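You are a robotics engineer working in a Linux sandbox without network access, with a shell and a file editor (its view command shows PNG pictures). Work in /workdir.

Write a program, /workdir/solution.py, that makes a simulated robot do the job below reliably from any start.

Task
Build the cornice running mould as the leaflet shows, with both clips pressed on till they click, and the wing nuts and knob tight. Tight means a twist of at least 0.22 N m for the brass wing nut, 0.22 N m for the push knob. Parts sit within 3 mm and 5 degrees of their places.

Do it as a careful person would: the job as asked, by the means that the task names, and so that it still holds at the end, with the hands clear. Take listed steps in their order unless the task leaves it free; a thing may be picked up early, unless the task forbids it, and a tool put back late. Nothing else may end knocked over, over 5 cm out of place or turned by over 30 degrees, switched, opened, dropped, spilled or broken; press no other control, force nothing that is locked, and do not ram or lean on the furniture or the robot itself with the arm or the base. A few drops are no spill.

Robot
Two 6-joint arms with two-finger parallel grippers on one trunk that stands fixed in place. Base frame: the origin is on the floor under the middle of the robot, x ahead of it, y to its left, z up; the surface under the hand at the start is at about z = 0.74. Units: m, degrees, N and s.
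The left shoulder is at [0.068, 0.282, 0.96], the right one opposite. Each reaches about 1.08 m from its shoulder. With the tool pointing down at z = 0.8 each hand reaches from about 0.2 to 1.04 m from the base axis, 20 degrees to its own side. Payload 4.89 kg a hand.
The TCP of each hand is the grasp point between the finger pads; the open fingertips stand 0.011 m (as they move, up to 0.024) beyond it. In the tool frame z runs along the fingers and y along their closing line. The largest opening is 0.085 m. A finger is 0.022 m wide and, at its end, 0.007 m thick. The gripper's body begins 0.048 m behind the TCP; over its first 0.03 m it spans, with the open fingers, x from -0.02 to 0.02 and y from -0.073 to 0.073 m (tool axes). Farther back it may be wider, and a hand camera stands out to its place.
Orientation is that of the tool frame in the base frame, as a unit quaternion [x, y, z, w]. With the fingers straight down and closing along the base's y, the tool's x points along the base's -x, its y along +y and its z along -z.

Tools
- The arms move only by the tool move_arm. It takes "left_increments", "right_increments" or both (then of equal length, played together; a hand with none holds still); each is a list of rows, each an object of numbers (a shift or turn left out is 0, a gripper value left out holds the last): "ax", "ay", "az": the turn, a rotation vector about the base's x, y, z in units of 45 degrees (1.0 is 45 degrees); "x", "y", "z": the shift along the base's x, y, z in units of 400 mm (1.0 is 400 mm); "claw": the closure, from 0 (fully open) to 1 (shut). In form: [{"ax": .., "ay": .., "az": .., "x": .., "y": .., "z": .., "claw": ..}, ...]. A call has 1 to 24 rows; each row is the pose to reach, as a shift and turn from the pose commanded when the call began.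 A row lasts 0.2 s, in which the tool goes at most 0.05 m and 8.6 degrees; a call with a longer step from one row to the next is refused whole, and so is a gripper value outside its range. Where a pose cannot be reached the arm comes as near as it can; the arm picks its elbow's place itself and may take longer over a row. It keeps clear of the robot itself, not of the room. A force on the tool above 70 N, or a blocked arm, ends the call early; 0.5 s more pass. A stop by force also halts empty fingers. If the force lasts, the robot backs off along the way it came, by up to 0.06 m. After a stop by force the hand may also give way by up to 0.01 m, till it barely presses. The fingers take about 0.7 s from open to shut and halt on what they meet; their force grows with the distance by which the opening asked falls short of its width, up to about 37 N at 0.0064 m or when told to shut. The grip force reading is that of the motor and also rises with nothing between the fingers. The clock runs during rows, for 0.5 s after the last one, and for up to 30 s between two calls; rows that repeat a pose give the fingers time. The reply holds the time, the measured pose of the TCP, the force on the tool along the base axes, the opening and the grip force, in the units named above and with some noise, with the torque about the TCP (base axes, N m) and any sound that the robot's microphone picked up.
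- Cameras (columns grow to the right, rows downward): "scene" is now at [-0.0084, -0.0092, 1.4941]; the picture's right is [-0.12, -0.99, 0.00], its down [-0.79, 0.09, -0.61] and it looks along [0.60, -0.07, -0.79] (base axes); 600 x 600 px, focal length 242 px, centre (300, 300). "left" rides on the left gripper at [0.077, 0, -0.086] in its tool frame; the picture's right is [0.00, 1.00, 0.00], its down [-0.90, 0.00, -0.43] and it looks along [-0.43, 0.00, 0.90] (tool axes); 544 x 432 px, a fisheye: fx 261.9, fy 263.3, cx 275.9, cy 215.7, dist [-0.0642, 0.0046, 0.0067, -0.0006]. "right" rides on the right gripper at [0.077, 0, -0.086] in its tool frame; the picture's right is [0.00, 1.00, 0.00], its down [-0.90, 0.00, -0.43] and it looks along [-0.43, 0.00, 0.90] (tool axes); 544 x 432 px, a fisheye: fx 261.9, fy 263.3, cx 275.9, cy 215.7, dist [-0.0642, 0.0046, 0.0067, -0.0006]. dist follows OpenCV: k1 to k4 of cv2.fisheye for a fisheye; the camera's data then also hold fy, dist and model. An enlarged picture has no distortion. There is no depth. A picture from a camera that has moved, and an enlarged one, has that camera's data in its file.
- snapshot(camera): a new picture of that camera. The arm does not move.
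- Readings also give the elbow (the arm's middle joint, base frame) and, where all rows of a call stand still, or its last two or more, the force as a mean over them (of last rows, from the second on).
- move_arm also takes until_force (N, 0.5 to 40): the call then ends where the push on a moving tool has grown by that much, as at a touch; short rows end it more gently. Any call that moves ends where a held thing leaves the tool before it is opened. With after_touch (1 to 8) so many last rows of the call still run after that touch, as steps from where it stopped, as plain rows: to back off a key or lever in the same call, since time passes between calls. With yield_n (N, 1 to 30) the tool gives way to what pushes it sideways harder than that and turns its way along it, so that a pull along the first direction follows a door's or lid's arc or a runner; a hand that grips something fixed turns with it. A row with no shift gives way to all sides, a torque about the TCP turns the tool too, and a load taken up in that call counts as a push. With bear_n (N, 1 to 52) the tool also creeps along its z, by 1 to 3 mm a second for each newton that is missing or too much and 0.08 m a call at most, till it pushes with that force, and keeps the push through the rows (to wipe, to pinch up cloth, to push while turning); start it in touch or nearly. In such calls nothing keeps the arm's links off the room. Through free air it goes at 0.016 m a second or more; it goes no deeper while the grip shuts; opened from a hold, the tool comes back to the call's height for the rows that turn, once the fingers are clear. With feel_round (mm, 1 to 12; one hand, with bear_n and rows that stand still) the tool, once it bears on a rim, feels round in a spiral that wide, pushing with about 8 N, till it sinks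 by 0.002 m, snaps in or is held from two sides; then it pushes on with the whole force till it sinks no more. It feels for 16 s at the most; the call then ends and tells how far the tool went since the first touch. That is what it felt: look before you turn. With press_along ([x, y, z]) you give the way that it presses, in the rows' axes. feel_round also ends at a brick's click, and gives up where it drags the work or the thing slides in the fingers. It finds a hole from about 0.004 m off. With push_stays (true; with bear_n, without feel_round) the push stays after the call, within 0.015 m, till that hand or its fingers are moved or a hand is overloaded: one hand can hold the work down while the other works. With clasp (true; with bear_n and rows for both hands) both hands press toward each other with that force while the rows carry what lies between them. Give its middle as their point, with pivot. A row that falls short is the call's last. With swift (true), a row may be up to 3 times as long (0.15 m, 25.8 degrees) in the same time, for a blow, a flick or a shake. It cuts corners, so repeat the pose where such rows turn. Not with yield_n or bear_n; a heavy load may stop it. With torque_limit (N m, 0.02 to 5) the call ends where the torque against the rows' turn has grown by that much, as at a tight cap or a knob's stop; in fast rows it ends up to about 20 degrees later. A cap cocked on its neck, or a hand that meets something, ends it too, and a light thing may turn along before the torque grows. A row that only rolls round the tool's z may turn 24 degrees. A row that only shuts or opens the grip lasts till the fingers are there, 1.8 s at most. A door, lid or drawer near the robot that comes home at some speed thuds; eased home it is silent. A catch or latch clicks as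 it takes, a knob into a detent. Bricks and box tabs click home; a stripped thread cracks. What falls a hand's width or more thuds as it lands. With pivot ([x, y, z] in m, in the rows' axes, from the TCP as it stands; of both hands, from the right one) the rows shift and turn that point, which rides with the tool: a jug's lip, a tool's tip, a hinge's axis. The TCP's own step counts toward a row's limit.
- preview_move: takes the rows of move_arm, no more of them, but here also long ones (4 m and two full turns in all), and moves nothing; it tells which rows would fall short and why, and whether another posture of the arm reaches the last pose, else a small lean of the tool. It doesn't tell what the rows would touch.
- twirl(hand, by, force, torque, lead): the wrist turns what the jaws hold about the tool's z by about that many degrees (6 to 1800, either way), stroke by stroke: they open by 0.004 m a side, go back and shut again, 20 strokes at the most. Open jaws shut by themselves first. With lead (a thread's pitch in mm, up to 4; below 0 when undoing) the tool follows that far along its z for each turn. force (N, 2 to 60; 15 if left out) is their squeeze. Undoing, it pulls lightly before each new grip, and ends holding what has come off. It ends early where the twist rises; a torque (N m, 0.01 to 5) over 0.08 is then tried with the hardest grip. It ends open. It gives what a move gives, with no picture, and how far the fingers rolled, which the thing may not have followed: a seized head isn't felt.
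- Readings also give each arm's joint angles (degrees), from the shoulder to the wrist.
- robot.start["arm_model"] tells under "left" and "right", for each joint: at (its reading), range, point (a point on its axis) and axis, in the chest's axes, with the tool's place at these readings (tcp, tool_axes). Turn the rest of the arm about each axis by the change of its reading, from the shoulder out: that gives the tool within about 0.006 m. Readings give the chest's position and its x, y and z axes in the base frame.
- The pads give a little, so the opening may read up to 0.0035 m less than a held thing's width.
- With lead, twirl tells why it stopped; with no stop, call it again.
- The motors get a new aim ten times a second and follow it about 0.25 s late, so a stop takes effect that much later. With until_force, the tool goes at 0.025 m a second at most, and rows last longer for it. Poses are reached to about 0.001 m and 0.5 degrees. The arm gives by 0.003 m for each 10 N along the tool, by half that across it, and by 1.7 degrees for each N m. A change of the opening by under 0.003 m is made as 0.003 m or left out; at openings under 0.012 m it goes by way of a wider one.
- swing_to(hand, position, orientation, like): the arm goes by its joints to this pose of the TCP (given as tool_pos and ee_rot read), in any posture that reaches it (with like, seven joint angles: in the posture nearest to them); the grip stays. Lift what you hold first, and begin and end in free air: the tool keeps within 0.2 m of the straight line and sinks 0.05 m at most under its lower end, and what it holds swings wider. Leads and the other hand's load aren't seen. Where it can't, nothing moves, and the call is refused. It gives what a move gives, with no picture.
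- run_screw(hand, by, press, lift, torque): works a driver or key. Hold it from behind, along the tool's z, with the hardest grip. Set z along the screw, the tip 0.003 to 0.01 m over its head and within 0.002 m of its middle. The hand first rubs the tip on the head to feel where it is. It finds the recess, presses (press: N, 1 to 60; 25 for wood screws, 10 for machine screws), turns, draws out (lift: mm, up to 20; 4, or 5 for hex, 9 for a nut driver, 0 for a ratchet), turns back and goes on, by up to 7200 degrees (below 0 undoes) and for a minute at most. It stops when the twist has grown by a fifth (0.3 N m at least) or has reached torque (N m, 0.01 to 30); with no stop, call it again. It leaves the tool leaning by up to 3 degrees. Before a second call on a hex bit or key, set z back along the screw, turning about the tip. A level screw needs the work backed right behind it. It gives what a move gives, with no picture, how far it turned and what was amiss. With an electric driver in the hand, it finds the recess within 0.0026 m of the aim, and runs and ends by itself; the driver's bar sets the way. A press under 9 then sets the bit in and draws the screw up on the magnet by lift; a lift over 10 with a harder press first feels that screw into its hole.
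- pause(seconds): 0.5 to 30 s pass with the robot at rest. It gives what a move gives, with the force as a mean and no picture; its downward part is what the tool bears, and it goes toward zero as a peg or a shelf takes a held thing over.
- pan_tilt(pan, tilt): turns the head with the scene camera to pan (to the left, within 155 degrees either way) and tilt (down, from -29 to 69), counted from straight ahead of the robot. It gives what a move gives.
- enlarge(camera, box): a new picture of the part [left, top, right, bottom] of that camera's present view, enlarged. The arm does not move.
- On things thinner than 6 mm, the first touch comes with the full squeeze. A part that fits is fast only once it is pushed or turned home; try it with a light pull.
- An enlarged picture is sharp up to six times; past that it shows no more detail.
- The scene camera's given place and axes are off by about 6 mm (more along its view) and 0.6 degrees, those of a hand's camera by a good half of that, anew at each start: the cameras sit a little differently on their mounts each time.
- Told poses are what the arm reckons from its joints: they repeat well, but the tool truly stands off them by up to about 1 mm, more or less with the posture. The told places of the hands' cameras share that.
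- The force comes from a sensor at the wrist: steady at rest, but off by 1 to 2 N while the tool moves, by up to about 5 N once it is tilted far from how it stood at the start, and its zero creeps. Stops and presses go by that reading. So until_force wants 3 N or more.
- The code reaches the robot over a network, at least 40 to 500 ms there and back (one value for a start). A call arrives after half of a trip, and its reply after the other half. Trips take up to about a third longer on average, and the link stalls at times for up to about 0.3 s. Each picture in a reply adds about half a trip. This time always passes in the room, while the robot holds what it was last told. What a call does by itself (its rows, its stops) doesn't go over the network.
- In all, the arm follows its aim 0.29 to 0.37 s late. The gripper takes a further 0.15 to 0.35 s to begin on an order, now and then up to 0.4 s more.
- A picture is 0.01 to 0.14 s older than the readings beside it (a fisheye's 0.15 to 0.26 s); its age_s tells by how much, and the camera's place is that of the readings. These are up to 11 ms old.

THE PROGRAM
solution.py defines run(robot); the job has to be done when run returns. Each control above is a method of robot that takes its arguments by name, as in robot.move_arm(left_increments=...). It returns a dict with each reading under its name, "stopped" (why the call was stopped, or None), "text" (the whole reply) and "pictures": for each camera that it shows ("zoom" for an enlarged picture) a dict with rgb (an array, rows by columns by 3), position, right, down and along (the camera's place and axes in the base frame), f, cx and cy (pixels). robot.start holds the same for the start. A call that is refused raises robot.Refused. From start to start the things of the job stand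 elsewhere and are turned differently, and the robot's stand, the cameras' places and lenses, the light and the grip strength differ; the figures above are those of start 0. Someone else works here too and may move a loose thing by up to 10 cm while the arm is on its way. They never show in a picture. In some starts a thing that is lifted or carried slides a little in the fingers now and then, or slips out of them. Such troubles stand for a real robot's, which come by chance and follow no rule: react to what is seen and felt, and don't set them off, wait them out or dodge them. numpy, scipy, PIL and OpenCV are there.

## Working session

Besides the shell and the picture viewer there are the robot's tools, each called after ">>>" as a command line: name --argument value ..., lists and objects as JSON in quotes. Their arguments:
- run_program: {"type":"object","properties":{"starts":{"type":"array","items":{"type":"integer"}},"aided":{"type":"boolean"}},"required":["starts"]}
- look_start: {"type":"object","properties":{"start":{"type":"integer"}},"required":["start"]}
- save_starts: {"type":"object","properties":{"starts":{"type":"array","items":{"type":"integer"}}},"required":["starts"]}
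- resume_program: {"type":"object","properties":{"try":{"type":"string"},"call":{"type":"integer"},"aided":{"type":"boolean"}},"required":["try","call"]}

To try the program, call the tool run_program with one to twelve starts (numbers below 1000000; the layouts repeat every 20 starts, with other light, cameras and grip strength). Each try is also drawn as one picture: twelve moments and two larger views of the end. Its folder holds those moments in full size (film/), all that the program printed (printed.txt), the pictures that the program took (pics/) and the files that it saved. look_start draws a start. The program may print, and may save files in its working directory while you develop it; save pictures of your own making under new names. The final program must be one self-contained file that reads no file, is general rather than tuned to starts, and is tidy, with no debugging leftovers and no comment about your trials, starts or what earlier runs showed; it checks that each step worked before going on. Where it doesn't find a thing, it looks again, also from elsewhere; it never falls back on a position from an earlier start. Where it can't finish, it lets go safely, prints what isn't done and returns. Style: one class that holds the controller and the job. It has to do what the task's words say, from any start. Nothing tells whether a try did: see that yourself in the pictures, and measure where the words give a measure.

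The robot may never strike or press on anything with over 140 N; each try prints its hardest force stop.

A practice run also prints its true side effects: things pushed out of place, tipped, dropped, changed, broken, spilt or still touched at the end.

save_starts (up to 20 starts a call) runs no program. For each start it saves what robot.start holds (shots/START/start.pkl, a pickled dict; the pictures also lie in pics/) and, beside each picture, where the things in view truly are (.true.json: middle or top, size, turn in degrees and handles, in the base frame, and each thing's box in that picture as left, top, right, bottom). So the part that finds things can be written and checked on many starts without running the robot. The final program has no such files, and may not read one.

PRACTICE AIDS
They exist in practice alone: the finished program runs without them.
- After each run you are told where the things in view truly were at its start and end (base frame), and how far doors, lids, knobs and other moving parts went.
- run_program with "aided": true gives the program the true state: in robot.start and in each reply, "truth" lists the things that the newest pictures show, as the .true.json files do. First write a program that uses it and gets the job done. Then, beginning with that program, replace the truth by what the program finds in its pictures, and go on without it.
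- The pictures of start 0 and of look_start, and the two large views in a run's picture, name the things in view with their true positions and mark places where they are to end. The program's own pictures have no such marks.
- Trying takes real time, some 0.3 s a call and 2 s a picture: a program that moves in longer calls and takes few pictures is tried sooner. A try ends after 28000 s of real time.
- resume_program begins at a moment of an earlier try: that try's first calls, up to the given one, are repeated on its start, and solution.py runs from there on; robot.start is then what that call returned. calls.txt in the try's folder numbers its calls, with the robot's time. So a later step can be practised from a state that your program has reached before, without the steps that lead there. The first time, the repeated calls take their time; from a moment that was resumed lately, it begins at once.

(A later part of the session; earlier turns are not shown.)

```bash
cd /workdir && cat src/i_job.py; cat build.py; cat sb.sh; cat dev/drops.py
```

```text
    # ------------------------------------------------------------------------ fitting parts

    def seat_pose(self, seat):
        """Where a part belongs as the mould stands now. A brace spans two studs."""
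        pose = (self.slipper if seat.base == "slipper" else self.stock).pose @ seat.place
        if seat.name != "brace":
            return pose
        span = (apply(self.stock.pose, STUD_Y * Y) - pose[:3, 3]) * (1, 1, 0)
        return shift(*pose[:3, 3] + span / 2) @ turn(Z, heading(span))

    def over(self, seat, rise=0.0, across=0.0, along=0.0):
        """The tool's pose with the held part at an offset from its seat, in the mould's axes."""
        offset = self.slipper.pose[:3, :3] @ (across, along, rise)
        return shift(*offset) @ self.seat_pose(seat) @ self.spin @ inverse(self.hold)

    def watch_mould(self, views):
        """Corrects the poses of the slipper and of the stock, which can swing and slide across.

        Tells which of them showed.
        """
        stock, shown = self.stock, ["slipper"] * int(self.confirm(self.slipper, views, 5, 0.45))
        if stock.seat:
            pose = stock.pose @ shift(y=-(inverse(self.slipper.pose) @ stock.pose)[1, 3])
            result = fit(views, stock.form, pose, (4, 0.3, 0, 0, 0, 3), self.things(stock), 4, pose,
                         RANGE_PLAY)
            if result.support > 0.4:
                self.shift_part(stock, result.pose)
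                shown.append("stock")
        return shown

    def line_up(self, seat, *offset):
        """Brings the held part to an offset from its seat, by what the hand's camera shows."""
        for _ in range(4):
            goal = self.over(seat, *offset)
            if self.feel(goal, 5, 4) > 3:
                raise RuntimeError(f"the {seat.title} met something on its way")
            views = self.look_at(self.held)
            if seat.base not in self.watch_mould(views):
                self.mould_lost = True
                raise RuntimeError("the mould is not where it was")
            self.watch_hold(views)
            if max(difference(goal, self.over(seat, *offset))) < 2:
                return self.move(self.over(seat, *offset))
        raise RuntimeError(f"the {seat.title} could not be lined up")

    def enter(self, seat, depth):
        """Feeds the held part in by a depth, trying close around where it does not go at once."""
        self.travel(self.over(seat, seat.rise + 25))
        self.line_up(seat, seat.rise + 25)
        for aside in DITHER:
            self.line_up(seat, seat.rise + 4, *aside)
            if self.feel(self.over(seat, seat.rise - depth, *aside), 6, 1.5) < 2:
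                if seat.name == "brace":
                    self.watch_hold([self.look()])
                if lean(self.held.pose) < 2.5:
                    return aside
            self.move(self.over(seat, seat.rise + 4, *aside))
        raise RuntimeError(f"the {seat.title} did not go on")

    def push_home(self, seat, across=0.0, along=0.0):
        """Slides the held part down till it bears on its seat, wiggling it where it catches."""
        for radius in 1.2, 1.8, 2.4, 2.4, 0:
            if self.rise_over(seat) > 10:
                self.feel(self.over(seat, 5, across, along), 6, 4)
            self.feel(self.over(seat, -5, across, along), 8, 1.3)
            if self.rise_over(seat) > SEATED:
                self.watch_hold(self.look_at(self.held))
            rise = self.rise_over(seat)
            if rise < SEATED:
                return
            pressed = shift(z=-2) @ self.aim[self.hand]
            self.follow([shift(*radius * turn(Z, angle)[:3, 0]) @ pressed
                         for angle in range(0, 720, 45)] + [shift(z=2) @ pressed])
        raise RuntimeError(f"the {seat.title} did not go home")

    def rise_over(self, seat):
        """How far the held part's middle stands above its place."""
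        middle = self.held.form.middle
        return apply(self.held.pose, middle)[2] - apply(self.seat_pose(seat), middle)[2]

    def slip_on(self, seat):
        self.push_home(seat, *self.enter(seat, 16))

    def slot_stock(self, seat):
        self.travel(self.over(seat, 60, 5))
        self.line_up(seat, 60, 5)
        self.straddle(seat, 2, 5)
        self.move(self.over(seat, 5, 0.2))
        self.push_home(seat, 0.2)

    def straddle(self, seat, across, rise):
        """Lowers a plate's notch over the slipper, down to a rise."""
        for along in 0, 0, 1.5, -1.5, 3, -3:
            self.line_up(seat, seat.rise + 5, across, along)
            if self.feel(self.over(seat, rise, across, along), 6, 1.5) < 2:
                return
            self.move(self.over(seat, seat.rise + 5, across, along))
        raise RuntimeError(f"the {seat.title} did not go over the slipper")

    def slot_zinc(self, seat):
        """No finger fits beside the stock, so the zinc slides the last bit by its own weight."""
        self.travel(self.over(seat, 100, 4))
        self.line_up(seat, 100, 4)
        self.line_up(seat, 28, 4)
        self.move(self.over(seat, 26, 1.2))
        self.feel(self.over(seat, 0, 1.2), 4, 1.3)
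        self.move(shift(z=1) @ self.aim[self.hand])

    def slot_packing(self, seat):
        """The packing sweeps the zinc and the stock against the far cheek on its way in."""
        self.travel(self.over(seat, 92, 18))
        self.line_up(seat, 92, 18)
        self.line_up(seat, 45, 18)
        for across in -0.3, -1.2, -2.2, -3.5:
            self.move(self.over(seat, 44, across), stride=2)
            if self.feel(self.over(seat, 30, across), 7, 1.5) < 2:
                self.line_up(seat, 18)
                self.feel(self.over(seat, -3), 7, 1.3)
                return self.move(shift(z=1) @ self.aim[self.hand])
        raise RuntimeError("the packing piece did not go between the zinc and the cheek block")

    def press_clip(self, seat):
        """The clip goes on canted, so that its lower leg draws the zinc against the stock."""
        def canted(rise, across, angle=15):
            leg = self.seat_pose(seat) @ shift(8 + across, 0, rise)
            return leg @ turn(Y, angle) @ inverse(leg) @ self.over(seat, rise, across)

        self.travel(self.over(seat, seat.rise + 25))
        self.line_up(seat, seat.rise + 25)
        self.sounds = ""
        for across in -1.5, -0.7, -2.3:
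            self.line_up(seat, seat.rise + 5)
            self.move(canted(seat.rise + 3, 5))
            rise = seat.rise - 5.8 + self.feel(canted(seat.rise - 7, 5), 3, 1)
            self.move(canted(rise, 5))
            self.move(canted(rise, across), 1.5)
            self.follow([canted(rise, across, angle) for angle in range(12, -1, -3)])
            if self.feel(self.over(seat, rise - 6, across / 3), 8, 1) < 2:
                self.feel(self.over(seat, -12), PRESS, 1.3)
                eased = shift(z=self.tool()[2, 3] - self.aim[self.hand][2, 3])
                return self.move(eased @ self.aim[self.hand])
            self.move(self.over(seat, seat.rise + 5, across))
        raise RuntimeError(f"the {seat.title} did not go on")

    def square_stock(self):
        """Swings the stock square to the slipper, by shutting the fingers on its outer clip."""
        def pinch(yaw):
            return self.slipper.pose @ shift(1.7, 168, 100) @ turn(Z, yaw) @ DOWN

        end = self.handiest([SimpleNamespace(cost=0, tool=pinch(yaw), yaw=yaw) for yaw in (90, -90)])
        if end:
            self.travel(shift(z=70) @ end.tool, 45)
            if "slipper" in self.watch_mould([self.look()]) and self.feel(pinch(end.yaw), 5, 4) < 2:
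                self.play([self.aim[self.hand]], 0)
                self.release(45)
                self.shift_part(self.stock, self.seat_pose(self.stock.seat))

    def start_nut(self, seat):
        """Lets a nut or the knob down over the plain end of its stud, as far as the thread."""
        self.feel(self.over(seat, 0, *self.enter(seat, 5)), 4, 1.3)

    def place(self, seat):
        """Fetches a part and leaves it on its seat, with the fingers still round it."""
        self.clear_site(seat.name)
        if seat.name == "brace":
            self.square_stock()
        part = min((part for part in self.loose_parts() if part.kind.name == seat.name),
                   key=lambda part: difference(part.pose, self.slipper.pose)[0])
        goal = shift(z=22 * (seat.name in PLATES[1:])) @ self.seat_pose(seat)
        end = self.fetch(part, lambda: [(0, goal @ spin) for spin in seat.spins], slant=3)
        self.spin = inverse(goal) @ end.pose
        {"stock": self.slot_stock, "zinc profile": self.slot_zinc, "clip": self.press_clip,
         "packing piece": self.slot_packing, "wing nut": self.start_nut,
         "knob": self.start_nut}.get(seat.name, self.slip_on)(seat)
        self.release(self.width + 5 if seat.name in PLATES[1:] else end.opening)
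        if seat.name not in NUTS:
            part.pose = self.seat_pose(seat) @ self.spin
        part.seat, part.turned = seat, 0
        return part

    # ------------------------------------------------------------------------ making fast

    def tamp(self, part, force):
        """Presses on a part with the shut fingertips. Gives how far it stands above its place."""
        top = apply(self.seat_pose(part.seat), Z * part.form.corners[:, 2].max())
        touch = self.aim[self.hand].copy()
        touch[:3, 3] = top + Z * fingertip(0)
        self.travel(shift(z=35) @ touch)
        self.play([self.aim[self.hand]], 0)
        proud = self.feel(shift(z=15) @ touch, 5, 4) + 15
        if proud < 17:
            proud = self.feel(shift(z=-15) @ touch, force, 1.5) - 15
        self.move(shift(z=35) @ touch)
        self.release(50)
        return proud

    def settle_plate(self, part):
        proud = self.tamp(part, 6)
        if abs(proud) > SEATED:
            part.seat, part.pose = None, shift(z=proud) @ part.pose
            raise RuntimeError(f"the {part.kind.name} did not slide home")

    def snap_clip(self, part):
        """A clip that has not clicked between the fingers is pressed on its back."""
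        if "snap" not in self.sounds:
            proud = self.tamp(part, 1.5 * PRESS)
            if "snap" not in self.sounds and abs(proud) > SEATED:
                part.seat, part.pose = None, shift(z=proud) @ part.pose
                raise RuntimeError("the clip did not click")

    def regrip(self, part):
        """Takes a fresh grip on a nut, with the wrist rolled back. Gives the idle torque reading."""
        grip = part.pose @ turn(part.kind.grips[0][1]) @ DOWN
        height = self.seat_pose(part.seat)[2, 3] + NUTS[part.kind.name]
        middle = (shift(*part.pose[:2, 3], height)
                  @ turn(Z, heading(-grip[:3, 0]) + self.roll(grip)) @ DOWN)
        start = (self.roll(grip) + STROKE) % part.kind.repeat - STROKE
        if self.opening() < 52:
            self.release(56)
        if self.tool()[2, 3] > height + 15:
            self.travel(middle @ turn(Z, start), 56)
        roll = self.roll(self.aim[self.hand])
        self.follow([middle @ turn(Z, angle) for angle in (roll, *steps(roll, start, 22))])
        idle = self.twist()
        self.play([self.aim[self.hand]], 0)
        if self.opening() < 12:
            self.lose(part)
            raise RuntimeError(f"the {part.kind.name} came off its stud")
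        return idle

    def wind(self, part, angles, **options):
        """Turns a gripped nut on through some angles. Tells whether the hand was stopped."""
        aim, start = self.aim[self.hand], self.roll(self.tool())
        stopped = self.play([aim @ turn(Z, angle) @ shift(z=LEAD * angle / 360) for angle in angles],
                            **options)
        angle = self.roll(self.tool()) - start
        part.pose, part.turned = part.pose @ turn(Z, -angle), part.turned + angle
        return stopped

    def tighten(self, part):
        """Runs a nut down by long strokes, then by small steps till it holds the full twist."""
        snug = False
        for _ in range(28):
            idle = self.regrip(part)
            room = STROKE - self.roll(self.tool())
            if not snug:
                snug = self.wind(part, steps(0, room, 12), torque_limit=0.12)
                continue
            for angle in np.arange(0, room, 3):
                self.wind(part, [3, 3])
                if self.twist() - idle > TWIST:
                    self.release(56)
                    if part.turned < 1100:
                        raise RuntimeError(f"the {part.seat.title} jammed on its thread")
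                    part.pose[2, 3] = self.seat_pose(part.seat)[2, 3]
                    return
                snug = angle < 45 or self.twist() - idle > 0.09
                if not snug:
                    break
        raise RuntimeError(f"the {part.seat.title} did not come tight")

    def inspect(self, part):
        """Lifts the hand off a fitted part and looks whether that has stayed in its place."""
        for roll in 0, -60 * np.sign(self.roll(self.tool())):
            self.move(shift(z=50) @ self.aim[self.hand] @ turn(Z, roll))
            views = [self.look()]
            self.watch_mould(views)
            if self.confirm(part, views, 2, 0.4):
                return
        place = apply(part.pose, part.form.middle)
        if any(score > 0.62 and length(middle - place) > 15
               for score, middle, _ in self.likely_places(self.overview()[:3], part.kind)):
            self.lose(part)
            raise RuntimeError(f"the {part.kind.name} has not stayed in its place")

    # ------------------------------------------------------------------------ the job

    def find_mould(self):
        """Looks for the slipper afresh; what is fitted to it has gone along."""
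        was, self.slipper.pose = self.slipper.pose, None
        try:
            self.find(self.slipper)
        finally:
            pose, self.slipper.pose = self.slipper.pose, was
        self.shift_part(self.slipper, pose)
        self.mould_lost = False

    def fit_part(self, seat):
        self.seat = seat
        if self.mould_lost:
            self.find_mould()
        if not self.stock.seat and max(difference(self.slipper.pose, self.site)) > 12:
            self.set_out()
        part = next((part for part in self.parts if part.seat is seat), None) or self.place(seat)
        if seat.name in PLATES[1:]:
            self.settle_plate(part)
        elif seat.name == "clip":
            self.snap_clip(part)
        elif seat.name in NUTS:
            self.tighten(part)
        self.inspect(part)

    def attempt(self, step, *arguments):
        """Tries a step a few times. Tells whether it was done."""
        for _ in range(8):
            try:
                step(*arguments)
                return True
            except (RuntimeError, self.robot.Refused) as trouble:
                print(f"Setback: {trouble}.")
                self.let_go()
        return False

    def build(self):
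        pending = list(SEATS)
        if self.attempt(self.survey) and self.attempt(self.set_out):
            while pending and self.attempt(self.fit_part, pending[0]):
                pending.pop(0)
        self.attempt(self.stand_back)
        if pending:
            print("Not done:", ", ".join(seat.title for seat in pending))
        else:
            print("The mould is built.")


def run(robot):
    MouldBuilder(robot).build()
"""build.py [final] [stop=TITLE] [resume=runs/X/state_N.pkl] [extra=file]"""
import sys,glob
o=dict(a.split('=',1) if '=' in a else (a,1) for a in sys.argv[1:])
s=''.join(open(f).read() for f in sorted(glob.glob('/workdir/src/[a-z]_*.py')))
if 'final' not in o:
    d=open('/workdir/dev/debug.py').read()
    if 'extra' in o: d=d.replace('#EXTRA',open(o['extra']).read())
    import pickle; arm=pickle.dumps(pickle.load(open("/workdir/shots/0/start.pkl","rb"))["arm_model"])
    s+=d+f"\nARM={arm!r}\nSTOP_AT={o.get('stop')!r}\nRESUME={open(o['resume'],'rb').read() if 'resume' in o else None!r}\n"
open('/workdir/solution.py','w').write(s); compile(s,'solution.py','exec')
#!/bin/bash
# sb.sh BATCH: drops and setbacks per run
for r in /workdir/runs/$1_*; do echo -n "${r#*start}: "; grep "DROP\|Setback" $r/dev.txt | sed 's/.*DROP \([a-z ]*\) [0-9].*/D:\1/; s/.*Setback: the .* slipped.*/s/; s/.*Setback: the //' | uniq -c | sed 's/^ *1 //; s/^ *//' | paste -s -d'|'; done
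DROP_P = {'cheek block': .2, 'clip': .5, 'red pillar': .4, 'green pillar': .4, 'brace': .5, 'wing nut': 1, 'knob': 1, 'slipper': .2}
_take = Dev.take
def _take2(s, part, option):
    if not hasattr(s, 'rng'): s.rng = np.random.default_rng(int(abs(s.robot.start['left_tool_pos'][0]) * 1e4) + int(np.asarray(s.robot.start['pictures']['scene']['rgb']).sum()) % 1000); s.dropped = []
    r = _take(s, part, option)
    s.drop_due = bool(r and not any(part is p for p in s.dropped) and s.rng.random() < DROP_P.get(part.kind.name, 0))
    if r: s.dropped.append(part)
    return r
Dev.take = _take2
_follow = Dev.follow
def _follow2(s, poses, opening=None):
    if getattr(s, 'drop_due', False) and s.held:
        s.drop_due = False; k = int(s.rng.integers(min(3, len(poses)), len(poses) + 1))
        s.play(poses[:k]); log('DROP', s.held.kind.name, k, len(poses), fmt(s.held.pose))
        s.play([s.aim[s.hand]], min(85, s.width + 8)); s.play([s.aim[s.hand]] * 3); s.play([s.aim[s.hand]], 0)
        if 'truth' in s.robot.start:
            for t in s.robot.snapshot(camera='scene')['truth'] + s.robot.snapshot(camera=s.hand)['truth']:
                if KIND.get(t['name']) == s.held.kind.name: log('   TRUTH', t['centre'], t['yaw'], t['tilt'])
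        s.check_grip(); poses = poses[k - 1:]
    return _follow(s, poses, opening)
Dev.follow = _follow2
import builtins
def print(*a, **k):
    if 'file' in k or not str(a[0]).startswith('Setback'): builtins.print(*a, **k)
    else: log(*a)
```

```bash
cd /workdir && rm -rf tmp/src_plates_wip && cp -r src tmp/src_plates_wip && cp tmp/src_before_plates/*.py src/ && python3 build.py && cat dev/debug.py | cut -c1-220 | head -90; awk 'length>100' src/*.py | wc -l
```

```text
# ======== development only ========
import pickle, sys, time, traceback, os
np.set_printoptions(precision=1, suppress=True, linewidth=200)
cv2.setNumThreads(1)
LOG = open('dev.txt', 'w'); ME = [None]
def log(*a):
    m = ME[0]; print(f"[{m.ncall} {m.reading['clock']:.0f}s]", *a, file=LOG, flush=True)
def fmt(p): return 'None' if p is None else f"({p[0,3]:.1f},{p[1,3]:.1f},{p[2,3]-BENCH:.1f} y{heading(p[:3,0]):.1f} l{lean(p):.1f})"
NAMES = {id(f): n for n, f in SHAPES.items()}
_fit = fit; FITS = []
def fit(views, form, pose, play, others=(), reach=4.0, frame=None, mount_play=(0,) * 6):
    r = _fit(views, form, pose, play, others, reach, frame, mount_play)
    who = sys._getframe(1).f_code.co_name
    if who not in ('rated', 'zinc_sightings', '<genexpr>', 'best_face') and ME[0] is not None:
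        R = np.eye(3) if frame is None else frame[:3, :3]
        d = (apply(r.pose, form.middle) - apply(pose, form.middle)) @ R
        log(f"   fit#{len(FITS)} {who} {NAMES[id(form)]} s{r.support:.2f}/{r.weakest:.2f} n{r.count} d{d} r{turn_between(pose, r.pose) @ R}")
        FITS.append(dict(views=[(v.id, v.pose) for v in views], name=NAMES[id(form)], start=pose, pose=r.pose, play=play, reach=reach, frame=frame, mount=r.mount,
                         others=[(NAMES.get(id(f), 'rack'), p) for f, p in others]))
    return r
STATE = 'aim hand mounts rack_ clutter site mould_lost'.split()
class Dev(MouldBuilder):
    def __init__(s, robot):
        s.ncall = 0; s.views = []; ME[0] = s
        if 'arm_model' not in robot.start: robot.start['arm_model'] = pickle.loads(ARM)
        super().__init__(robot)
    def call(s, control, **kw):
        s.ncall += 1
        r = super().call(control, **kw)
        extra = {k: v for k, v in r.items() if not k.startswith(('left_', 'right_', 'chest', 'head', 'stopped', 'left joints', 'right joints')) and k not in ('text', 'clock', 'pictures', 'truth', 'stops so far')}
        opts = {k: v for k, v in kw.items() if 'increments' not in k}
        if control == 'preview_move':
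            if 'short' in r['text']: log('  preview', r['text'][:200])
        elif 'left_tool_pos' in r and (extra or r['stopped'] or control != 'move_arm' or set(opts) - {'until_force'}):
            h = s.hand
            log(f"  {control} {opts} {fmt(s.tool() @ DOWN)} F{r[h+'_wrist_force']} M{r[h+'_moment']} o{s.opening():.1f}", (r['stopped'] or '')[:150].replace('the force on the tool changed by as much as was asked; the com
        return r
    def view_of(s, picture, camera):
        v = super().view_of(picture, camera); v.id = len(s.views)
        s.views.append((dict(picture, rgb=cv2.imencode('.png', np.asarray(picture['rgb']))[1]), camera, s.tool() if camera == s.hand else None, s.opening(), v.pose, s.ncall))
        return v
    def save(s, tag):
        s.rack_ = [p for _, p in s.rack]
        st = {k: getattr(s, k, None) for k in STATE}
        st['parts'] = [(p.pose, None if p.seat is None else [i for i, x in enumerate(SEATS) if x is p.seat][0]) for p in s.parts]
        pickle.dump(st, open(f'state_{s.ncall}.pkl', 'wb'))
    def load(s, st):
        for k in STATE: setattr(s, k, st[k])
        s.rack = [(RACK, p) for p in s.rack_]
        for p, (pose, i) in zip(s.parts, st['parts']): p.pose = pose; p.seat = None if i is None else SEATS[i]
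        s.had = [p.seat for p in s.parts]
    def survey(s):
        if RESUME: return s.load(pickle.loads(RESUME))
        super().survey()
        for p in s.parts: log('  found', p.kind.name, fmt(p.pose))
        for c, m in s.mounts.items(): log('  mount', c, m[:3, 3], turn_between(np.eye(4), m))
    def fit_part(s, seat):
        if any(x is seat for x in getattr(s, 'had', ())): return
        if seat.title == STOP_AT: raise KeyboardInterrupt
        log('STEP', seat.title); s.save(seat.title)
        return super().fit_part(seat)
    def set_out(s):
        if s.stock.seat: return
        s.save('set_out'); return super().set_out()
def traced(name, show):
    def method(s, *a, **k):
        try: r = getattr(MouldBuilder, name)(s, *a, **k)
        except RuntimeError as e:
            if not getattr(e, 'told', 0): log('!!', name, e, f"o{s.opening():.1f}"); e.told = 1
            raise
        t = show(s, r, *a, **k)
        if t is not None: log(' ' + name, t)
        return r
    if hasattr(MouldBuilder, name): setattr(Dev, name, method)
traced('plan', lambda s, r, part, *a, **k: f"{part.kind.name} {fmt(part.pose)} -> " + ('None' if r is None else f"{r.hand} c{r.cost:.1f} w{r.width} o{r.pick.opening:.0f} {fmt(r.pick.tool @ DOWN)} {fmt(r.place.tool @ DOWN
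traced('take', lambda s, r, part, o: f"{part.kind.name} {r} o{s.opening():.1f}")
traced('choose_site', lambda s, r: fmt(r))
traced('shove', lambda s, r, p: p.kind.name)
traced('put_down', lambda s, r, end: fmt(end.pose))
traced('search', lambda s, r, p: f'{p.kind.name} {fmt(p.pose)}')
traced('examine', lambda s, r, p, m, pose: f'{p.kind.name} {fmt(pose)} -> {fmt(p.pose)}')
traced('line_up', lambda s, r, seat, *a: f"{a} err {s.tool()[:3,3] - s.over(seat, *a)[:3,3]}")
traced('enter', lambda s, r, *a: r)
traced('push_home', lambda s, r, seat, *a: f"short {s.rise_over(seat):.1f}")
for _n in ('follow', 'feel', 'fetch', 'set_aside', 'find', 'calibrate'):
    def _mk(name):
        def method(s, *a, **k):
            try: return getattr(MouldBuilder, name)(s, *a, **k)
13
```

>>> run_program --starts '[44,57,58,59,60,63,65,67,69,72]' --aided true

```text
start 44: the program ran to its end; ended at 2369 s after 1569 calls; force stops 0; side effects: none; picture: runs/028_start44/film.png
truly, at the start (base frame, m): mould slipper middle [0.365, 0.053, 0.8], turned -92.0 degrees; cheek block middle [0.249, -0.12, 0.76], turned -90.0 degrees; cheek block middle [0.293, -0.264, 0.76], turned 79.0 degrees; mould stock middle [0.435, 0.26, 0.811], turned -90.0 degrees; zinc cornice profile middle [0.435, 0.32, 0.794], turned -90.0 degrees; packing piece middle [0.37, 0.38, 0.805], turned -90.0 degrees; red pillar middle [0.413, -0.242, 0.772], turned -149.0 degrees; brace middle [0.474, -0.094, 0.745], turned -89.0 degrees; green pillar middle [0.592, 0.037, 0.777], turned 128.0 degrees; brace middle [0.582, -0.094, 0.745], turned -102.0 degrees; saddle clip middle [0.528, 0.109, 0.751], turned 82.0 degrees; saddle clip middle [0.529, 0.036, 0.751], turned -116.0 degrees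; brass wing nut middle [0.27, 0.064, 0.75], turned 178.0 degrees; brass wing nut middle [0.233, -0.024, 0.75], turned 116.0 degrees; push knob middle [0.359, -0.192, 0.763], turned 113.0 degrees; running mould leaflet middle [0.745, 0.124, 0.873], turned -89.0 degrees
truly, at the end (base frame, m): mould slipper middle [0.365, 0.052, 0.8], turned -92.0 degrees; cheek block middle [0.366, 0.074, 0.78], turned -92.0 degrees; cheek block middle [0.364, 0.019, 0.78], turned -92.0 degrees; mould stock middle [0.43, 0.05, 0.799], turned -92.0 degrees; zinc cornice profile middle [0.429, 0.043, 0.782], turned -92.0 degrees; packing piece middle [0.365, 0.039, 0.793], turned -92.0 degrees; red pillar middle [0.369, 0.167, 0.792], turned 172.0 degrees; brace middle [0.42, -0.006, 0.84], turned -137.0 degrees; green pillar middle [0.361, -0.062, 0.797], turned 170.0 degrees; brace middle [0.425, 0.108, 0.83], turned -47.0 degrees; saddle clip middle [0.433, 0.049, 0.822], turned 88.0 degrees; saddle clip middle [0.532, 0.046, 0.822], turned -92.0 degrees; brass wing nut middle [0.369, 0.167, 0.845], turned 124.0 degrees; brass wing nut middle [0.236, -0.028, 0.75], turned 121.0 degrees; push knob middle [0.359, -0.192, 0.763], turned 113.0 degrees; running mould leaflet middle [0.745, 0.124, 0.873], turned -89.0 degrees
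Setback: the wing nut could not be picked up.
Setback: the wing nut could not be picked up.
Setback: the wing nut slipped out of the fingers.
Setback: the wing nut could not be picked up.
Setback: the wing nut slipped out of the fingers.
Setback: the wing nut could not be picked up.
Setback: the wing nut could not be picked up.
Setback: the wing nut could not be picked up.
Not done: green side's wing nut, knob
JUDGE green side's wing nut [ -30.5 -126.1 -105. ] y0 t0; knob [ 243.7 -112.5 -105.5] y0 t0

start 57: the program ran to its end; ended at 1249 s after 715 calls; force stops 0; side effects: none; picture: runs/028_start57/film.png
truly, at the start (base frame, m): mould slipper middle [0.37, 0.012, 0.8], turned -85.0 degrees; cheek block middle [0.5, -0.008, 0.76], turned 75.0 degrees; cheek block middle [0.35, -0.336, 0.76], turned -39.0 degrees; mould stock middle [0.435, 0.21, 0.811], turned -90.0 degrees; zinc cornice profile middle [0.435, 0.27, 0.794], turned -90.0 degrees; packing piece middle [0.37, 0.33, 0.805], turned -90.0 degrees; red pillar middle [0.515, -0.307, 0.751], turned -79.0 degrees; brace middle [0.472, -0.176, 0.745], turned -84.0 degrees; green pillar middle [0.273, -0.093, 0.777], turned 142.0 degrees; brace middle [0.559, -0.189, 0.745], turned -85.0 degrees; saddle clip middle [0.607, 0.089, 0.751], turned -105.0 degrees; saddle clip middle [0.604, 0.011, 0.751], turned 94.0 degrees; brass wing nut middle [0.496, -0.332, 0.75], turned -2.0 degrees; brass wing nut middle [0.279, -0.351, 0.75], turned -89.0 degrees; push knob middle [0.259, -0.415, 0.763], turned 178.0 degrees; running mould leaflet middle [0.748, 0.02, 0.873], turned -89.0 degrees
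truly, at the end (base frame, m): mould slipper middle [0.369, 0.09, 0.8], turned 180.0 degrees; cheek block middle [0.391, 0.09, 0.78], turned 0.0 degrees; cheek block middle [0.336, 0.09, 0.78], turned 0.0 degrees; mould stock middle [0.369, 0.025, 0.799], turned 180.0 degrees; zinc cornice profile middle [0.361, 0.026, 0.782], turned -180.0 degrees; packing piece middle [0.356, 0.09, 0.793], turned -180.0 degrees; red pillar middle [0.484, 0.09, 0.792], turned 97.0 degrees; brace middle [0.427, 0.033, 0.83], turned -135.0 degrees; green pillar middle [0.254, 0.09, 0.797], turned 141.0 degrees; brace middle [0.311, 0.033, 0.84], turned -45.0 degrees; saddle clip middle [0.368, 0.021, 0.822], turned 179.0 degrees; saddle clip middle [0.367, -0.078, 0.822], turned -1.0 degrees; brass wing nut middle [0.484, 0.09, 0.845], turned -56.0 degrees; brass wing nut middle [0.254, 0.09, 0.855], turned -59.0 degrees; push knob middle [0.369, -0.025, 0.868], turned 161.0 degrees; running mould leaflet middle [0.748, 0.02, 0.873], turned -89.0 degrees
The mould is built.
JUDGE ok

start 58: the program ran to its end; ended at 387 s after 222 calls; force stops 0; side effects: none; picture: runs/028_start58/film.png
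truly, at the start (base frame, m): mould slipper middle [0.369, 0.072, 0.8], turned -87.0 degrees; cheek block middle [0.255, -0.048, 0.76], turned -54.0 degrees; cheek block middle [0.484, -0.348, 0.76], turned -21.0 degrees; mould stock middle [0.435, 0.26, 0.811], turned -90.0 degrees; zinc cornice profile middle [0.435, 0.32, 0.794], turned -90.0 degrees; packing piece middle [0.37, 0.38, 0.805], turned -90.0 degrees; red pillar middle [0.265, -0.316, 0.772], turned 84.0 degrees; brace middle [0.498, -0.078, 0.745], turned -77.0 degrees; green pillar middle [0.454, -0.122, 0.777], turned -128.0 degrees; brace middle [0.574, -0.105, 0.745], turned -94.0 degrees; saddle clip middle [0.531, 0.052, 0.751], turned 153.0 degrees; saddle clip middle [0.47, 0.123, 0.751], turned 67.0 degrees; brass wing nut middle [0.62, -0.241, 0.75], turned -88.0 degrees; brass wing nut middle [0.326, -0.29, 0.75], turned 54.0 degrees; push knob middle [0.46, 0.057, 0.763], turned 64.0 degrees; running mould leaflet middle [0.753, 0.075, 0.873], turned -87.0 degrees
truly, at the end (base frame, m): mould slipper middle [0.281, -0.045, 0.8], turned -89.0 degrees; cheek block middle [0.28, -0.023, 0.78], turned -89.0 degrees; cheek block middle [0.488, -0.364, 0.755], turned 156.0 degrees; mould stock middle [0.435, 0.26, 0.811], turned -90.0 degrees; zinc cornice profile middle [0.435, 0.32, 0.794], turned -90.0 degrees; packing piece middle [0.37, 0.38, 0.805], turned -90.0 degrees; red pillar middle [0.265, -0.316, 0.772], turned 84.0 degrees; brace middle [0.574, -0.35, 0.745], turned 119.0 degrees; green pillar middle [0.503, -0.225, 0.777], turned -127.0 degrees; brace middle [0.574, -0.105, 0.745], turned -94.0 degrees; saddle clip middle [0.531, 0.052, 0.751], turned 153.0 degrees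; saddle clip middle [0.47, 0.123, 0.751], turned 67.0 degrees; brass wing nut middle [0.62, -0.241, 0.75], turned -88.0 degrees; brass wing nut middle [0.326, -0.29, 0.75], turned 54.0 degrees; push knob middle [0.46, 0.057, 0.763], turned 64.0 degrees; running mould leaflet middle [0.753, 0.075, 0.873], turned -87.0 degrees
Setback: the cheek block slipped out of the fingers.
Setback: the arm did not get through.
Setback: the arm did not get through.
Setback: the arm did not get through.
Setback: the arm did not get through.
Setback: the arm did not get through.
Setback: the arm did not get through.
Setback: the arm did not get through.
Not done: green side's cheek block, stock, zinc profile, packing piece, inner clip, outer clip, red pillar, green pillar, red side's brace, green side's brace, red side's wing nut, green side's wing nut, knob
JUDGE green side's cheek block [-54.8  -0.6   0. ] y0 t0; stock [-302.7   94.3   11.5] y-1 t0

start 59: the program ran to its end; ended at 1336 s after 737 calls; force stops 0; side effects: none; picture: runs/028_start59/film.png
truly, at the start (base frame, m): mould slipper middle [0.311, 0.069, 0.8], turned -84.0 degrees; cheek block middle [0.432, 0.104, 0.76], turned 177.0 degrees; cheek block middle [0.228, -0.139, 0.76], turned 5.0 degrees; mould stock middle [0.435, 0.26, 0.811], turned -90.0 degrees; zinc cornice profile middle [0.435, 0.32, 0.794], turned -90.0 degrees; packing piece middle [0.37, 0.38, 0.805], turned -90.0 degrees; red pillar middle [0.521, -0.237, 0.782], turned -159.0 degrees; brace middle [0.498, -0.001, 0.745], turned 16.0 degrees; green pillar middle [0.574, -0.192, 0.777], turned -31.0 degrees; brace middle [0.528, -0.214, 0.745], turned -125.0 degrees; saddle clip middle [0.582, -0.099,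 0.751], turned 56.0 degrees; saddle clip middle [0.505, 0.186, 0.751], turned 42.0 degrees; brass wing nut middle [0.332, -0.179, 0.75], turned 2.0 degrees; brass wing nut middle [0.469, -0.083, 0.75], turned -115.0 degrees; push knob middle [0.252, -0.242, 0.763], turned 29.0 degrees; running mould leaflet middle [0.741, 0.016, 0.873], turned -87.0 degrees
truly, at the end (base frame, m): mould slipper middle [0.309, 0.069, 0.8], turned -85.0 degrees; cheek block middle [0.306, 0.091, 0.78], turned -85.0 degrees; cheek block middle [0.312, 0.037, 0.78], turned 95.0 degrees; mould stock middle [0.373, 0.076, 0.799], turned -85.0 degrees; zinc cornice profile middle [0.374, 0.068, 0.782], turned -85.0 degrees; packing piece middle [0.311, 0.056, 0.793], turned -84.0 degrees; red pillar middle [0.298, 0.184, 0.792], turned -110.0 degrees; brace middle [0.36, 0.132, 0.83], turned -39.0 degrees; green pillar middle [0.32, -0.045, 0.797], turned -4.0 degrees; brace middle [0.372, 0.018, 0.84], turned -129.0 degrees; saddle clip middle [0.476, 0.084, 0.822], turned 95.0 degrees; saddle clip middle [0.377, 0.075, 0.822], turned 95.0 degrees; brass wing nut middle [0.32, -0.045, 0.855], turned 40.0 degrees; brass wing nut middle [0.298, 0.184, 0.845], turned -144.0 degrees; push knob middle [0.423, 0.081, 0.868], turned 17.0 degrees; running mould leaflet middle [0.741, 0.016, 0.873], turned -87.0 degrees
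Setback: the fingers met something on the way to the brace.
The mould is built.
JUDGE ok

start 60: the program ran to its end; ended at 1312 s after 745 calls; force stops 0; side effects: none; picture: runs/028_start60/film.png
truly, at the start (base frame, m): mould slipper middle [0.294, 0.014, 0.8], turned 108.0 degrees; cheek block middle [0.273, -0.335, 0.76], turned 43.0 degrees; cheek block middle [0.621, -0.211, 0.76], turned -87.0 degrees; mould stock middle [0.435, 0.21, 0.811], turned -90.0 degrees; zinc cornice profile middle [0.435, 0.27, 0.794], turned -90.0 degrees; packing piece middle [0.37, 0.33, 0.805], turned -90.0 degrees; red pillar middle [0.469, 0.115, 0.751], turned -89.0 degrees; brace middle [0.528, -0.132, 0.745], turned -91.0 degrees; green pillar middle [0.411, -0.312, 0.777], turned 41.0 degrees; brace middle [0.408, 0.037, 0.745], turned -87.0 degrees; saddle clip middle [0.594, 0.039, 0.751], turned -83.0 degrees; saddle clip middle [0.49, 0.066, 0.751], turned -89.0 degrees; brass wing nut middle [0.52, -0.294, 0.75], turned -23.0 degrees; brass wing nut middle [0.497, -0.378, 0.75], turned -128.0 degrees; push knob middle [0.587, -0.036, 0.763], turned 154.0 degrees; running mould leaflet middle [0.764, 0.042, 0.873], turned -87.0 degrees
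truly, at the end (base frame, m): mould slipper middle [0.28, -0.023, 0.8], turned -90.0 degrees; cheek block middle [0.28, -0.001, 0.78], turned 89.0 degrees; cheek block middle [0.28, -0.056, 0.78], turned -91.0 degrees; mould stock middle [0.344, -0.023, 0.8], turned -91.0 degrees; zinc cornice profile middle [0.344, -0.031, 0.782], turned -91.0 degrees; packing piece middle [0.28, -0.036, 0.793], turned -90.0 degrees; red pillar middle [0.281, 0.092, 0.792], turned -173.0 degrees; brace middle [0.337, 0.033, 0.83], turned -45.0 degrees; green pillar middle [0.278, -0.138, 0.797], turned 37.0 degrees; brace middle [0.336, -0.08, 0.84], turned -136.0 degrees; saddle clip middle [0.447, -0.025, 0.822], turned -91.0 degrees; saddle clip middle [0.348, -0.024, 0.822], turned -91.0 degrees; brass wing nut middle [0.28, 0.092, 0.845], turned -52.0 degrees; brass wing nut middle [0.279, -0.138, 0.855], turned -56.0 degrees; push knob middle [0.394, -0.023, 0.868], turned 132.0 degrees; running mould leaflet middle [0.764, 0.042, 0.873], turned -87.0 degrees
Setback: the mould is not where it was.
The mould is built.
JUDGE ok

start 63: the program ran to its end; ended at 1304 s after 755 calls; force stops 0; side effects: none; picture: runs/028_start63/film.png
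truly, at the start (base frame, m): mould slipper middle [0.287, 0.119, 0.8], turned -104.0 degrees; cheek block middle [0.457, 0.197, 0.76], turned -121.0 degrees; cheek block middle [0.474, -0.331, 0.76], turned 71.0 degrees; mould stock middle [0.435, 0.31, 0.811], turned -90.0 degrees; zinc cornice profile middle [0.435, 0.37, 0.794], turned -90.0 degrees; packing piece middle [0.37, 0.43, 0.805], turned -90.0 degrees; red pillar middle [0.553, -0.037, 0.772], turned 168.0 degrees; brace middle [0.46, -0.167, 0.745], turned 79.0 degrees; green pillar middle [0.581, -0.235, 0.777], turned 167.0 degrees; brace middle [0.571, -0.189, 0.745], turned -121.0 degrees; saddle clip middle [0.609, 0.194, 0.751], turned -68.0 degrees; saddle clip middle [0.524, 0.124, 0.751], turned -152.0 degrees; brass wing nut middle [0.314, -0.137, 0.75], turned 91.0 degrees; brass wing nut middle [0.456, 0.093, 0.75], turned 143.0 degrees; push knob middle [0.295, -0.272, 0.763], turned -159.0 degrees; running mould leaflet middle [0.774, 0.087, 0.873], turned -91.0 degrees
truly, at the end (base frame, m): mould slipper middle [0.281, 0.0, 0.8], turned -90.0 degrees; cheek block middle [0.281, 0.022, 0.78], turned -90.0 degrees; cheek block middle [0.281, -0.033, 0.78], turned 90.0 degrees; mould stock middle [0.346, 0.0, 0.8], turned -91.0 degrees; zinc cornice profile middle [0.346, -0.008, 0.782], turned -90.0 degrees; packing piece middle [0.281, -0.013, 0.793], turned -90.0 degrees; red pillar middle [0.282, 0.116, 0.792], turned 141.0 degrees; brace middle [0.339, -0.057, 0.84], turned 45.0 degrees; green pillar middle [0.281, -0.114, 0.797], turned -158.0 degrees; brace middle [0.339, 0.058, 0.83], turned -45.0 degrees; saddle clip middle [0.449, -0.003, 0.822], turned -91.0 degrees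; saddle clip middle [0.35, -0.002, 0.822], turned -91.0 degrees; brass wing nut middle [0.28, -0.115, 0.855], turned 120.0 degrees; brass wing nut middle [0.282, 0.115, 0.845], turned -178.0 degrees; push knob middle [0.396, -0.001, 0.868], turned -143.0 degrees; running mould leaflet middle [0.774, 0.087, 0.873], turned -91.0 degrees
The mould is built.
JUDGE ok

start 65: the program ran to its end; ended at 1217 s after 738 calls; force stops 0; side effects: none; picture: runs/028_start65/film.png
truly, at the start (base frame, m): mould slipper middle [0.363, 0.078, 0.8], turned -84.0 degrees; cheek block middle [0.363, -0.289, 0.76], turned -110.0 degrees; cheek block middle [0.496, -0.024, 0.76], turned -90.0 degrees; mould stock middle [0.435, 0.26, 0.811], turned -90.0 degrees; zinc cornice profile middle [0.435, 0.32, 0.794], turned -90.0 degrees; packing piece middle [0.37, 0.38, 0.805], turned -90.0 degrees; red pillar middle [0.286, -0.104, 0.772], turned 172.0 degrees; brace middle [0.556, 0.151, 0.745], turned -141.0 degrees; green pillar middle [0.621, 0.112, 0.777], turned 176.0 degrees; brace middle [0.577, -0.263, 0.745], turned -89.0 degrees; saddle clip middle [0.455, 0.025, 0.751], turned -131.0 degrees; saddle clip middle [0.234, 0.12, 0.751], turned 38.0 degrees; brass wing nut middle [0.27, -0.341, 0.75], turned 143.0 degrees; brass wing nut middle [0.483, -0.255, 0.75], turned -26.0 degrees; push knob middle [0.256, -0.009, 0.763], turned -87.0 degrees; cornice middle [0.47, -0.46, 0.757], turned -6.0 degrees
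truly, at the end (base frame, m): mould slipper middle [0.355, -0.028, 0.8], turned -120.0 degrees; cheek block middle [0.338, -0.056, 0.78], turned -120.0 degrees; cheek block middle [0.366, -0.009, 0.78], turned -121.0 degrees; mould stock middle [0.412, -0.06, 0.8], turned -121.0 degrees; zinc cornice profile middle [0.407, -0.067, 0.782], turned -121.0 degrees; packing piece middle [0.349, -0.04, 0.793], turned -120.0 degrees; red pillar middle [0.413, 0.071, 0.792], turned -143.0 degrees; brace middle [0.434, -0.008, 0.83], turned 104.0 degrees; green pillar middle [0.297, -0.127, 0.797], turned 142.0 degrees; brace middle [0.376, -0.106, 0.84], turned -165.0 degrees; saddle clip middle [0.5, -0.114, 0.822], turned -121.0 degrees; saddle clip middle [0.414, -0.063, 0.822], turned 60.0 degrees; brass wing nut middle [0.297, -0.127, 0.855], turned 124.0 degrees; brass wing nut middle [0.414, 0.071, 0.845], turned 34.0 degrees; push knob middle [0.455, -0.085, 0.868], turned -79.0 degrees; running mould leaflet middle [0.764, 0.024, 0.873], turned -93.0 degrees
The mould is built.
JUDGE ok

start 67: the program ran to its end; ended at 1939 s after 1027 calls; force stops 0; side effects: none; picture: runs/028_start67/film.png
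truly, at the start (base frame, m): mould slipper middle [0.355, 0.06, 0.8], turned -90.0 degrees; cheek block middle [0.261, -0.071, 0.76], turned 115.0 degrees; cheek block middle [0.265, 0.123, 0.76], turned 23.0 degrees; mould stock middle [0.435, 0.26, 0.811], turned -90.0 degrees; zinc cornice profile middle [0.435, 0.32, 0.794], turned -90.0 degrees; packing piece middle [0.37, 0.38, 0.805], turned -90.0 degrees; red pillar middle [0.534, 0.166, 0.751], turned -4.0 degrees; brace middle [0.532, 0.111, 0.745], turned -2.0 degrees; green pillar middle [0.503, -0.211, 0.777], turned -156.0 degrees; brace middle [0.647, -0.221, 0.745], turned 9.0 degrees; saddle clip middle [0.605, 0.156, 0.751], turned -38.0 degrees; saddle clip middle [0.485, 0.203, 0.751], turned 125.0 degrees; brass wing nut middle [0.575, -0.119, 0.75], turned -76.0 degrees; brass wing nut middle [0.236, -0.304, 0.75], turned -176.0 degrees; push knob middle [0.448, -0.072, 0.763], turned -107.0 degrees; running mould leaflet middle [0.753, 0.102, 0.873], turned -93.0 degrees
truly, at the end (base frame, m): mould slipper middle [0.325, -0.045, 0.8], turned -105.0 degrees; cheek block middle [0.316, -0.077, 0.78], turned 75.0 degrees; cheek block middle [0.33, -0.024, 0.78], turned 74.0 degrees; mould stock middle [0.387, -0.062, 0.799], turned -106.0 degrees; zinc cornice profile middle [0.385, -0.07, 0.782], turned -105.0 degrees; packing piece middle [0.321, -0.058, 0.793], turned -105.0 degrees; red pillar middle [0.355, 0.066, 0.792], turned 22.0 degrees; brace middle [0.395, -0.005, 0.83], turned -60.0 degrees; green pillar middle [0.294, -0.156, 0.797], turned -141.0 degrees; brace middle [0.365, -0.115, 0.84], turned 30.0 degrees; saddle clip middle [0.486, -0.091, 0.822], turned -106.0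 degrees; saddle clip middle [0.391, -0.064, 0.822], turned 74.0 degrees; brass wing nut middle [0.355, 0.066, 0.845], turned -74.0 degrees; brass wing nut middle [0.295, -0.156, 0.855], turned -71.0 degrees; push knob middle [0.435, -0.076, 0.868], turned -125.0 degrees; running mould leaflet middle [0.753, 0.102, 0.873], turned -93.0 degrees
Setback: the wing nut is nowhere to be seen.
Setback: the wing nut is nowhere to be seen.
The mould is built.
JUDGE ok

start 69: the program ran to its end; ended at 1493 s after 728 calls; force stops 0; side effects: none; picture: runs/028_start69/film.png
truly, at the start (base frame, m): mould slipper middle [0.44, 0.224, 0.8], turned -14.0 degrees; cheek block middle [0.238, 0.148, 0.76], turned 151.0 degrees; cheek block middle [0.355, 0.076, 0.76], turned 49.0 degrees; mould stock middle [0.435, 0.36, 0.811], turned -90.0 degrees; zinc cornice profile middle [0.435, 0.42, 0.794], turned -90.0 degrees; packing piece middle [0.37, 0.48, 0.805], turned -90.0 degrees; red pillar middle [0.557, -0.097, 0.782], turned -78.0 degrees; brace middle [0.491, 0.001, 0.745], turned -87.0 degrees; green pillar middle [0.236, -0.075, 0.777], turned -179.0 degrees; brace middle [0.556, -0.054, 0.745], turned -85.0 degrees; saddle clip middle [0.285, 0.062, 0.751], turned 130.0 degrees; saddle clip middle [0.284, 0.328, 0.751], turned -102.0 degrees; brass wing nut middle [0.458, -0.289, 0.75], turned 162.0 degrees; brass wing nut middle [0.524, -0.249, 0.75], turned -87.0 degrees; push knob middle [0.487, -0.169, 0.763], turned -10.0 degrees; running mould leaflet middle [0.734, 0.187, 0.873], turned -99.0 degrees
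truly, at the end (base frame, m): mould slipper middle [0.445, 0.212, 0.8], turned -180.0 degrees; cheek block middle [0.412, 0.212, 0.78], turned -180.0 degrees; cheek block middle [0.467, 0.213, 0.78], turned 0.0 degrees; mould stock middle [0.446, 0.147, 0.799], turned -180.0 degrees; zinc cornice profile middle [0.439, 0.147, 0.782], turned -179.0 degrees; packing piece middle [0.432, 0.212, 0.793], turned -179.0 degrees; red pillar middle [0.559, 0.213, 0.792], turned -52.0 degrees; brace middle [0.389, 0.154, 0.84], turned -44.0 degrees; green pillar middle [0.33, 0.212, 0.797], turned -132.0 degrees; brace middle [0.504, 0.155, 0.83], turned 46.0 degrees; saddle clip middle [0.446, 0.044, 0.822], turned 180.0 degrees; saddle clip middle [0.445, 0.143, 0.822], turned -180.0 degrees; brass wing nut middle [0.33, 0.212, 0.855], turned -148.0 degrees; brass wing nut middle [0.56, 0.213, 0.845], turned -56.0 degrees; push knob middle [0.447, 0.097, 0.868], turned -17.0 degrees; running mould leaflet middle [0.734, 0.187, 0.873], turned -99.0 degrees
The mould is built.
JUDGE ok

start 72: the program ran to its end; ended at 1255 s after 695 calls; force stops 0; side effects: none; picture: runs/028_start72/film.png
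truly, at the start (base frame, m): mould slipper middle [0.318, 0.017, 0.8], turned 69.0 degrees; cheek block middle [0.317, -0.194, 0.76], turned -62.0 degrees; cheek block middle [0.547, 0.025, 0.76], turned -34.0 degrees; mould stock middle [0.435, 0.21, 0.811], turned -90.0 degrees; zinc cornice profile middle [0.435, 0.27, 0.794], turned -90.0 degrees; packing piece middle [0.37, 0.33, 0.805], turned -90.0 degrees; red pillar middle [0.606, -0.268, 0.772], turned 125.0 degrees; brace middle [0.478, -0.296, 0.745], turned 80.0 degrees; green pillar middle [0.514, -0.151, 0.777], turned -139.0 degrees; brace middle [0.58, -0.131, 0.745], turned -104.0 degrees; saddle clip middle [0.476, 0.087, 0.751], turned 50.0 degrees; saddle clip middle [0.476, -0.074, 0.751], turned 127.0 degrees; brass wing nut middle [0.236, -0.185, 0.75], turned -134.0 degrees; brass wing nut middle [0.315, -0.299, 0.75], turned -160.0 degrees; push knob middle [0.619, -0.337, 0.763], turned 78.0 degrees; running mould leaflet middle [0.756, -0.001, 0.873], turned -92.0 degrees
truly, at the end (base frame, m): mould slipper middle [0.279, 0.011, 0.8], turned -89.0 degrees; cheek block middle [0.278, 0.033, 0.78], turned -90.0 degrees; cheek block middle [0.279, -0.021, 0.78], turned -89.0 degrees; mould stock middle [0.343, 0.013, 0.799], turned -90.0 degrees; zinc cornice profile middle [0.343, 0.004, 0.782], turned -89.0 degrees; packing piece middle [0.279, -0.002, 0.793], turned -89.0 degrees; red pillar middle [0.277, 0.126, 0.792], turned 158.0 degrees; brace middle [0.337, -0.046, 0.84], turned 45.0 degrees; green pillar middle [0.28, -0.104, 0.797], turned -97.0 degrees; brace middle [0.336, 0.069, 0.83], turned -44.0 degrees; saddle clip middle [0.347, 0.011, 0.822], turned 90.0 degrees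; saddle clip middle [0.446, 0.012, 0.822], turned 90.0 degrees; brass wing nut middle [0.278, 0.126, 0.845], turned -147.0 degrees; brass wing nut middle [0.28, -0.104, 0.855], turned 127.0 degrees; push knob middle [0.393, 0.013, 0.868], turned 100.0 degrees; running mould leaflet middle [0.756, -0.001, 0.873], turned -92.0 degrees
The mould is built.
JUDGE ok
```

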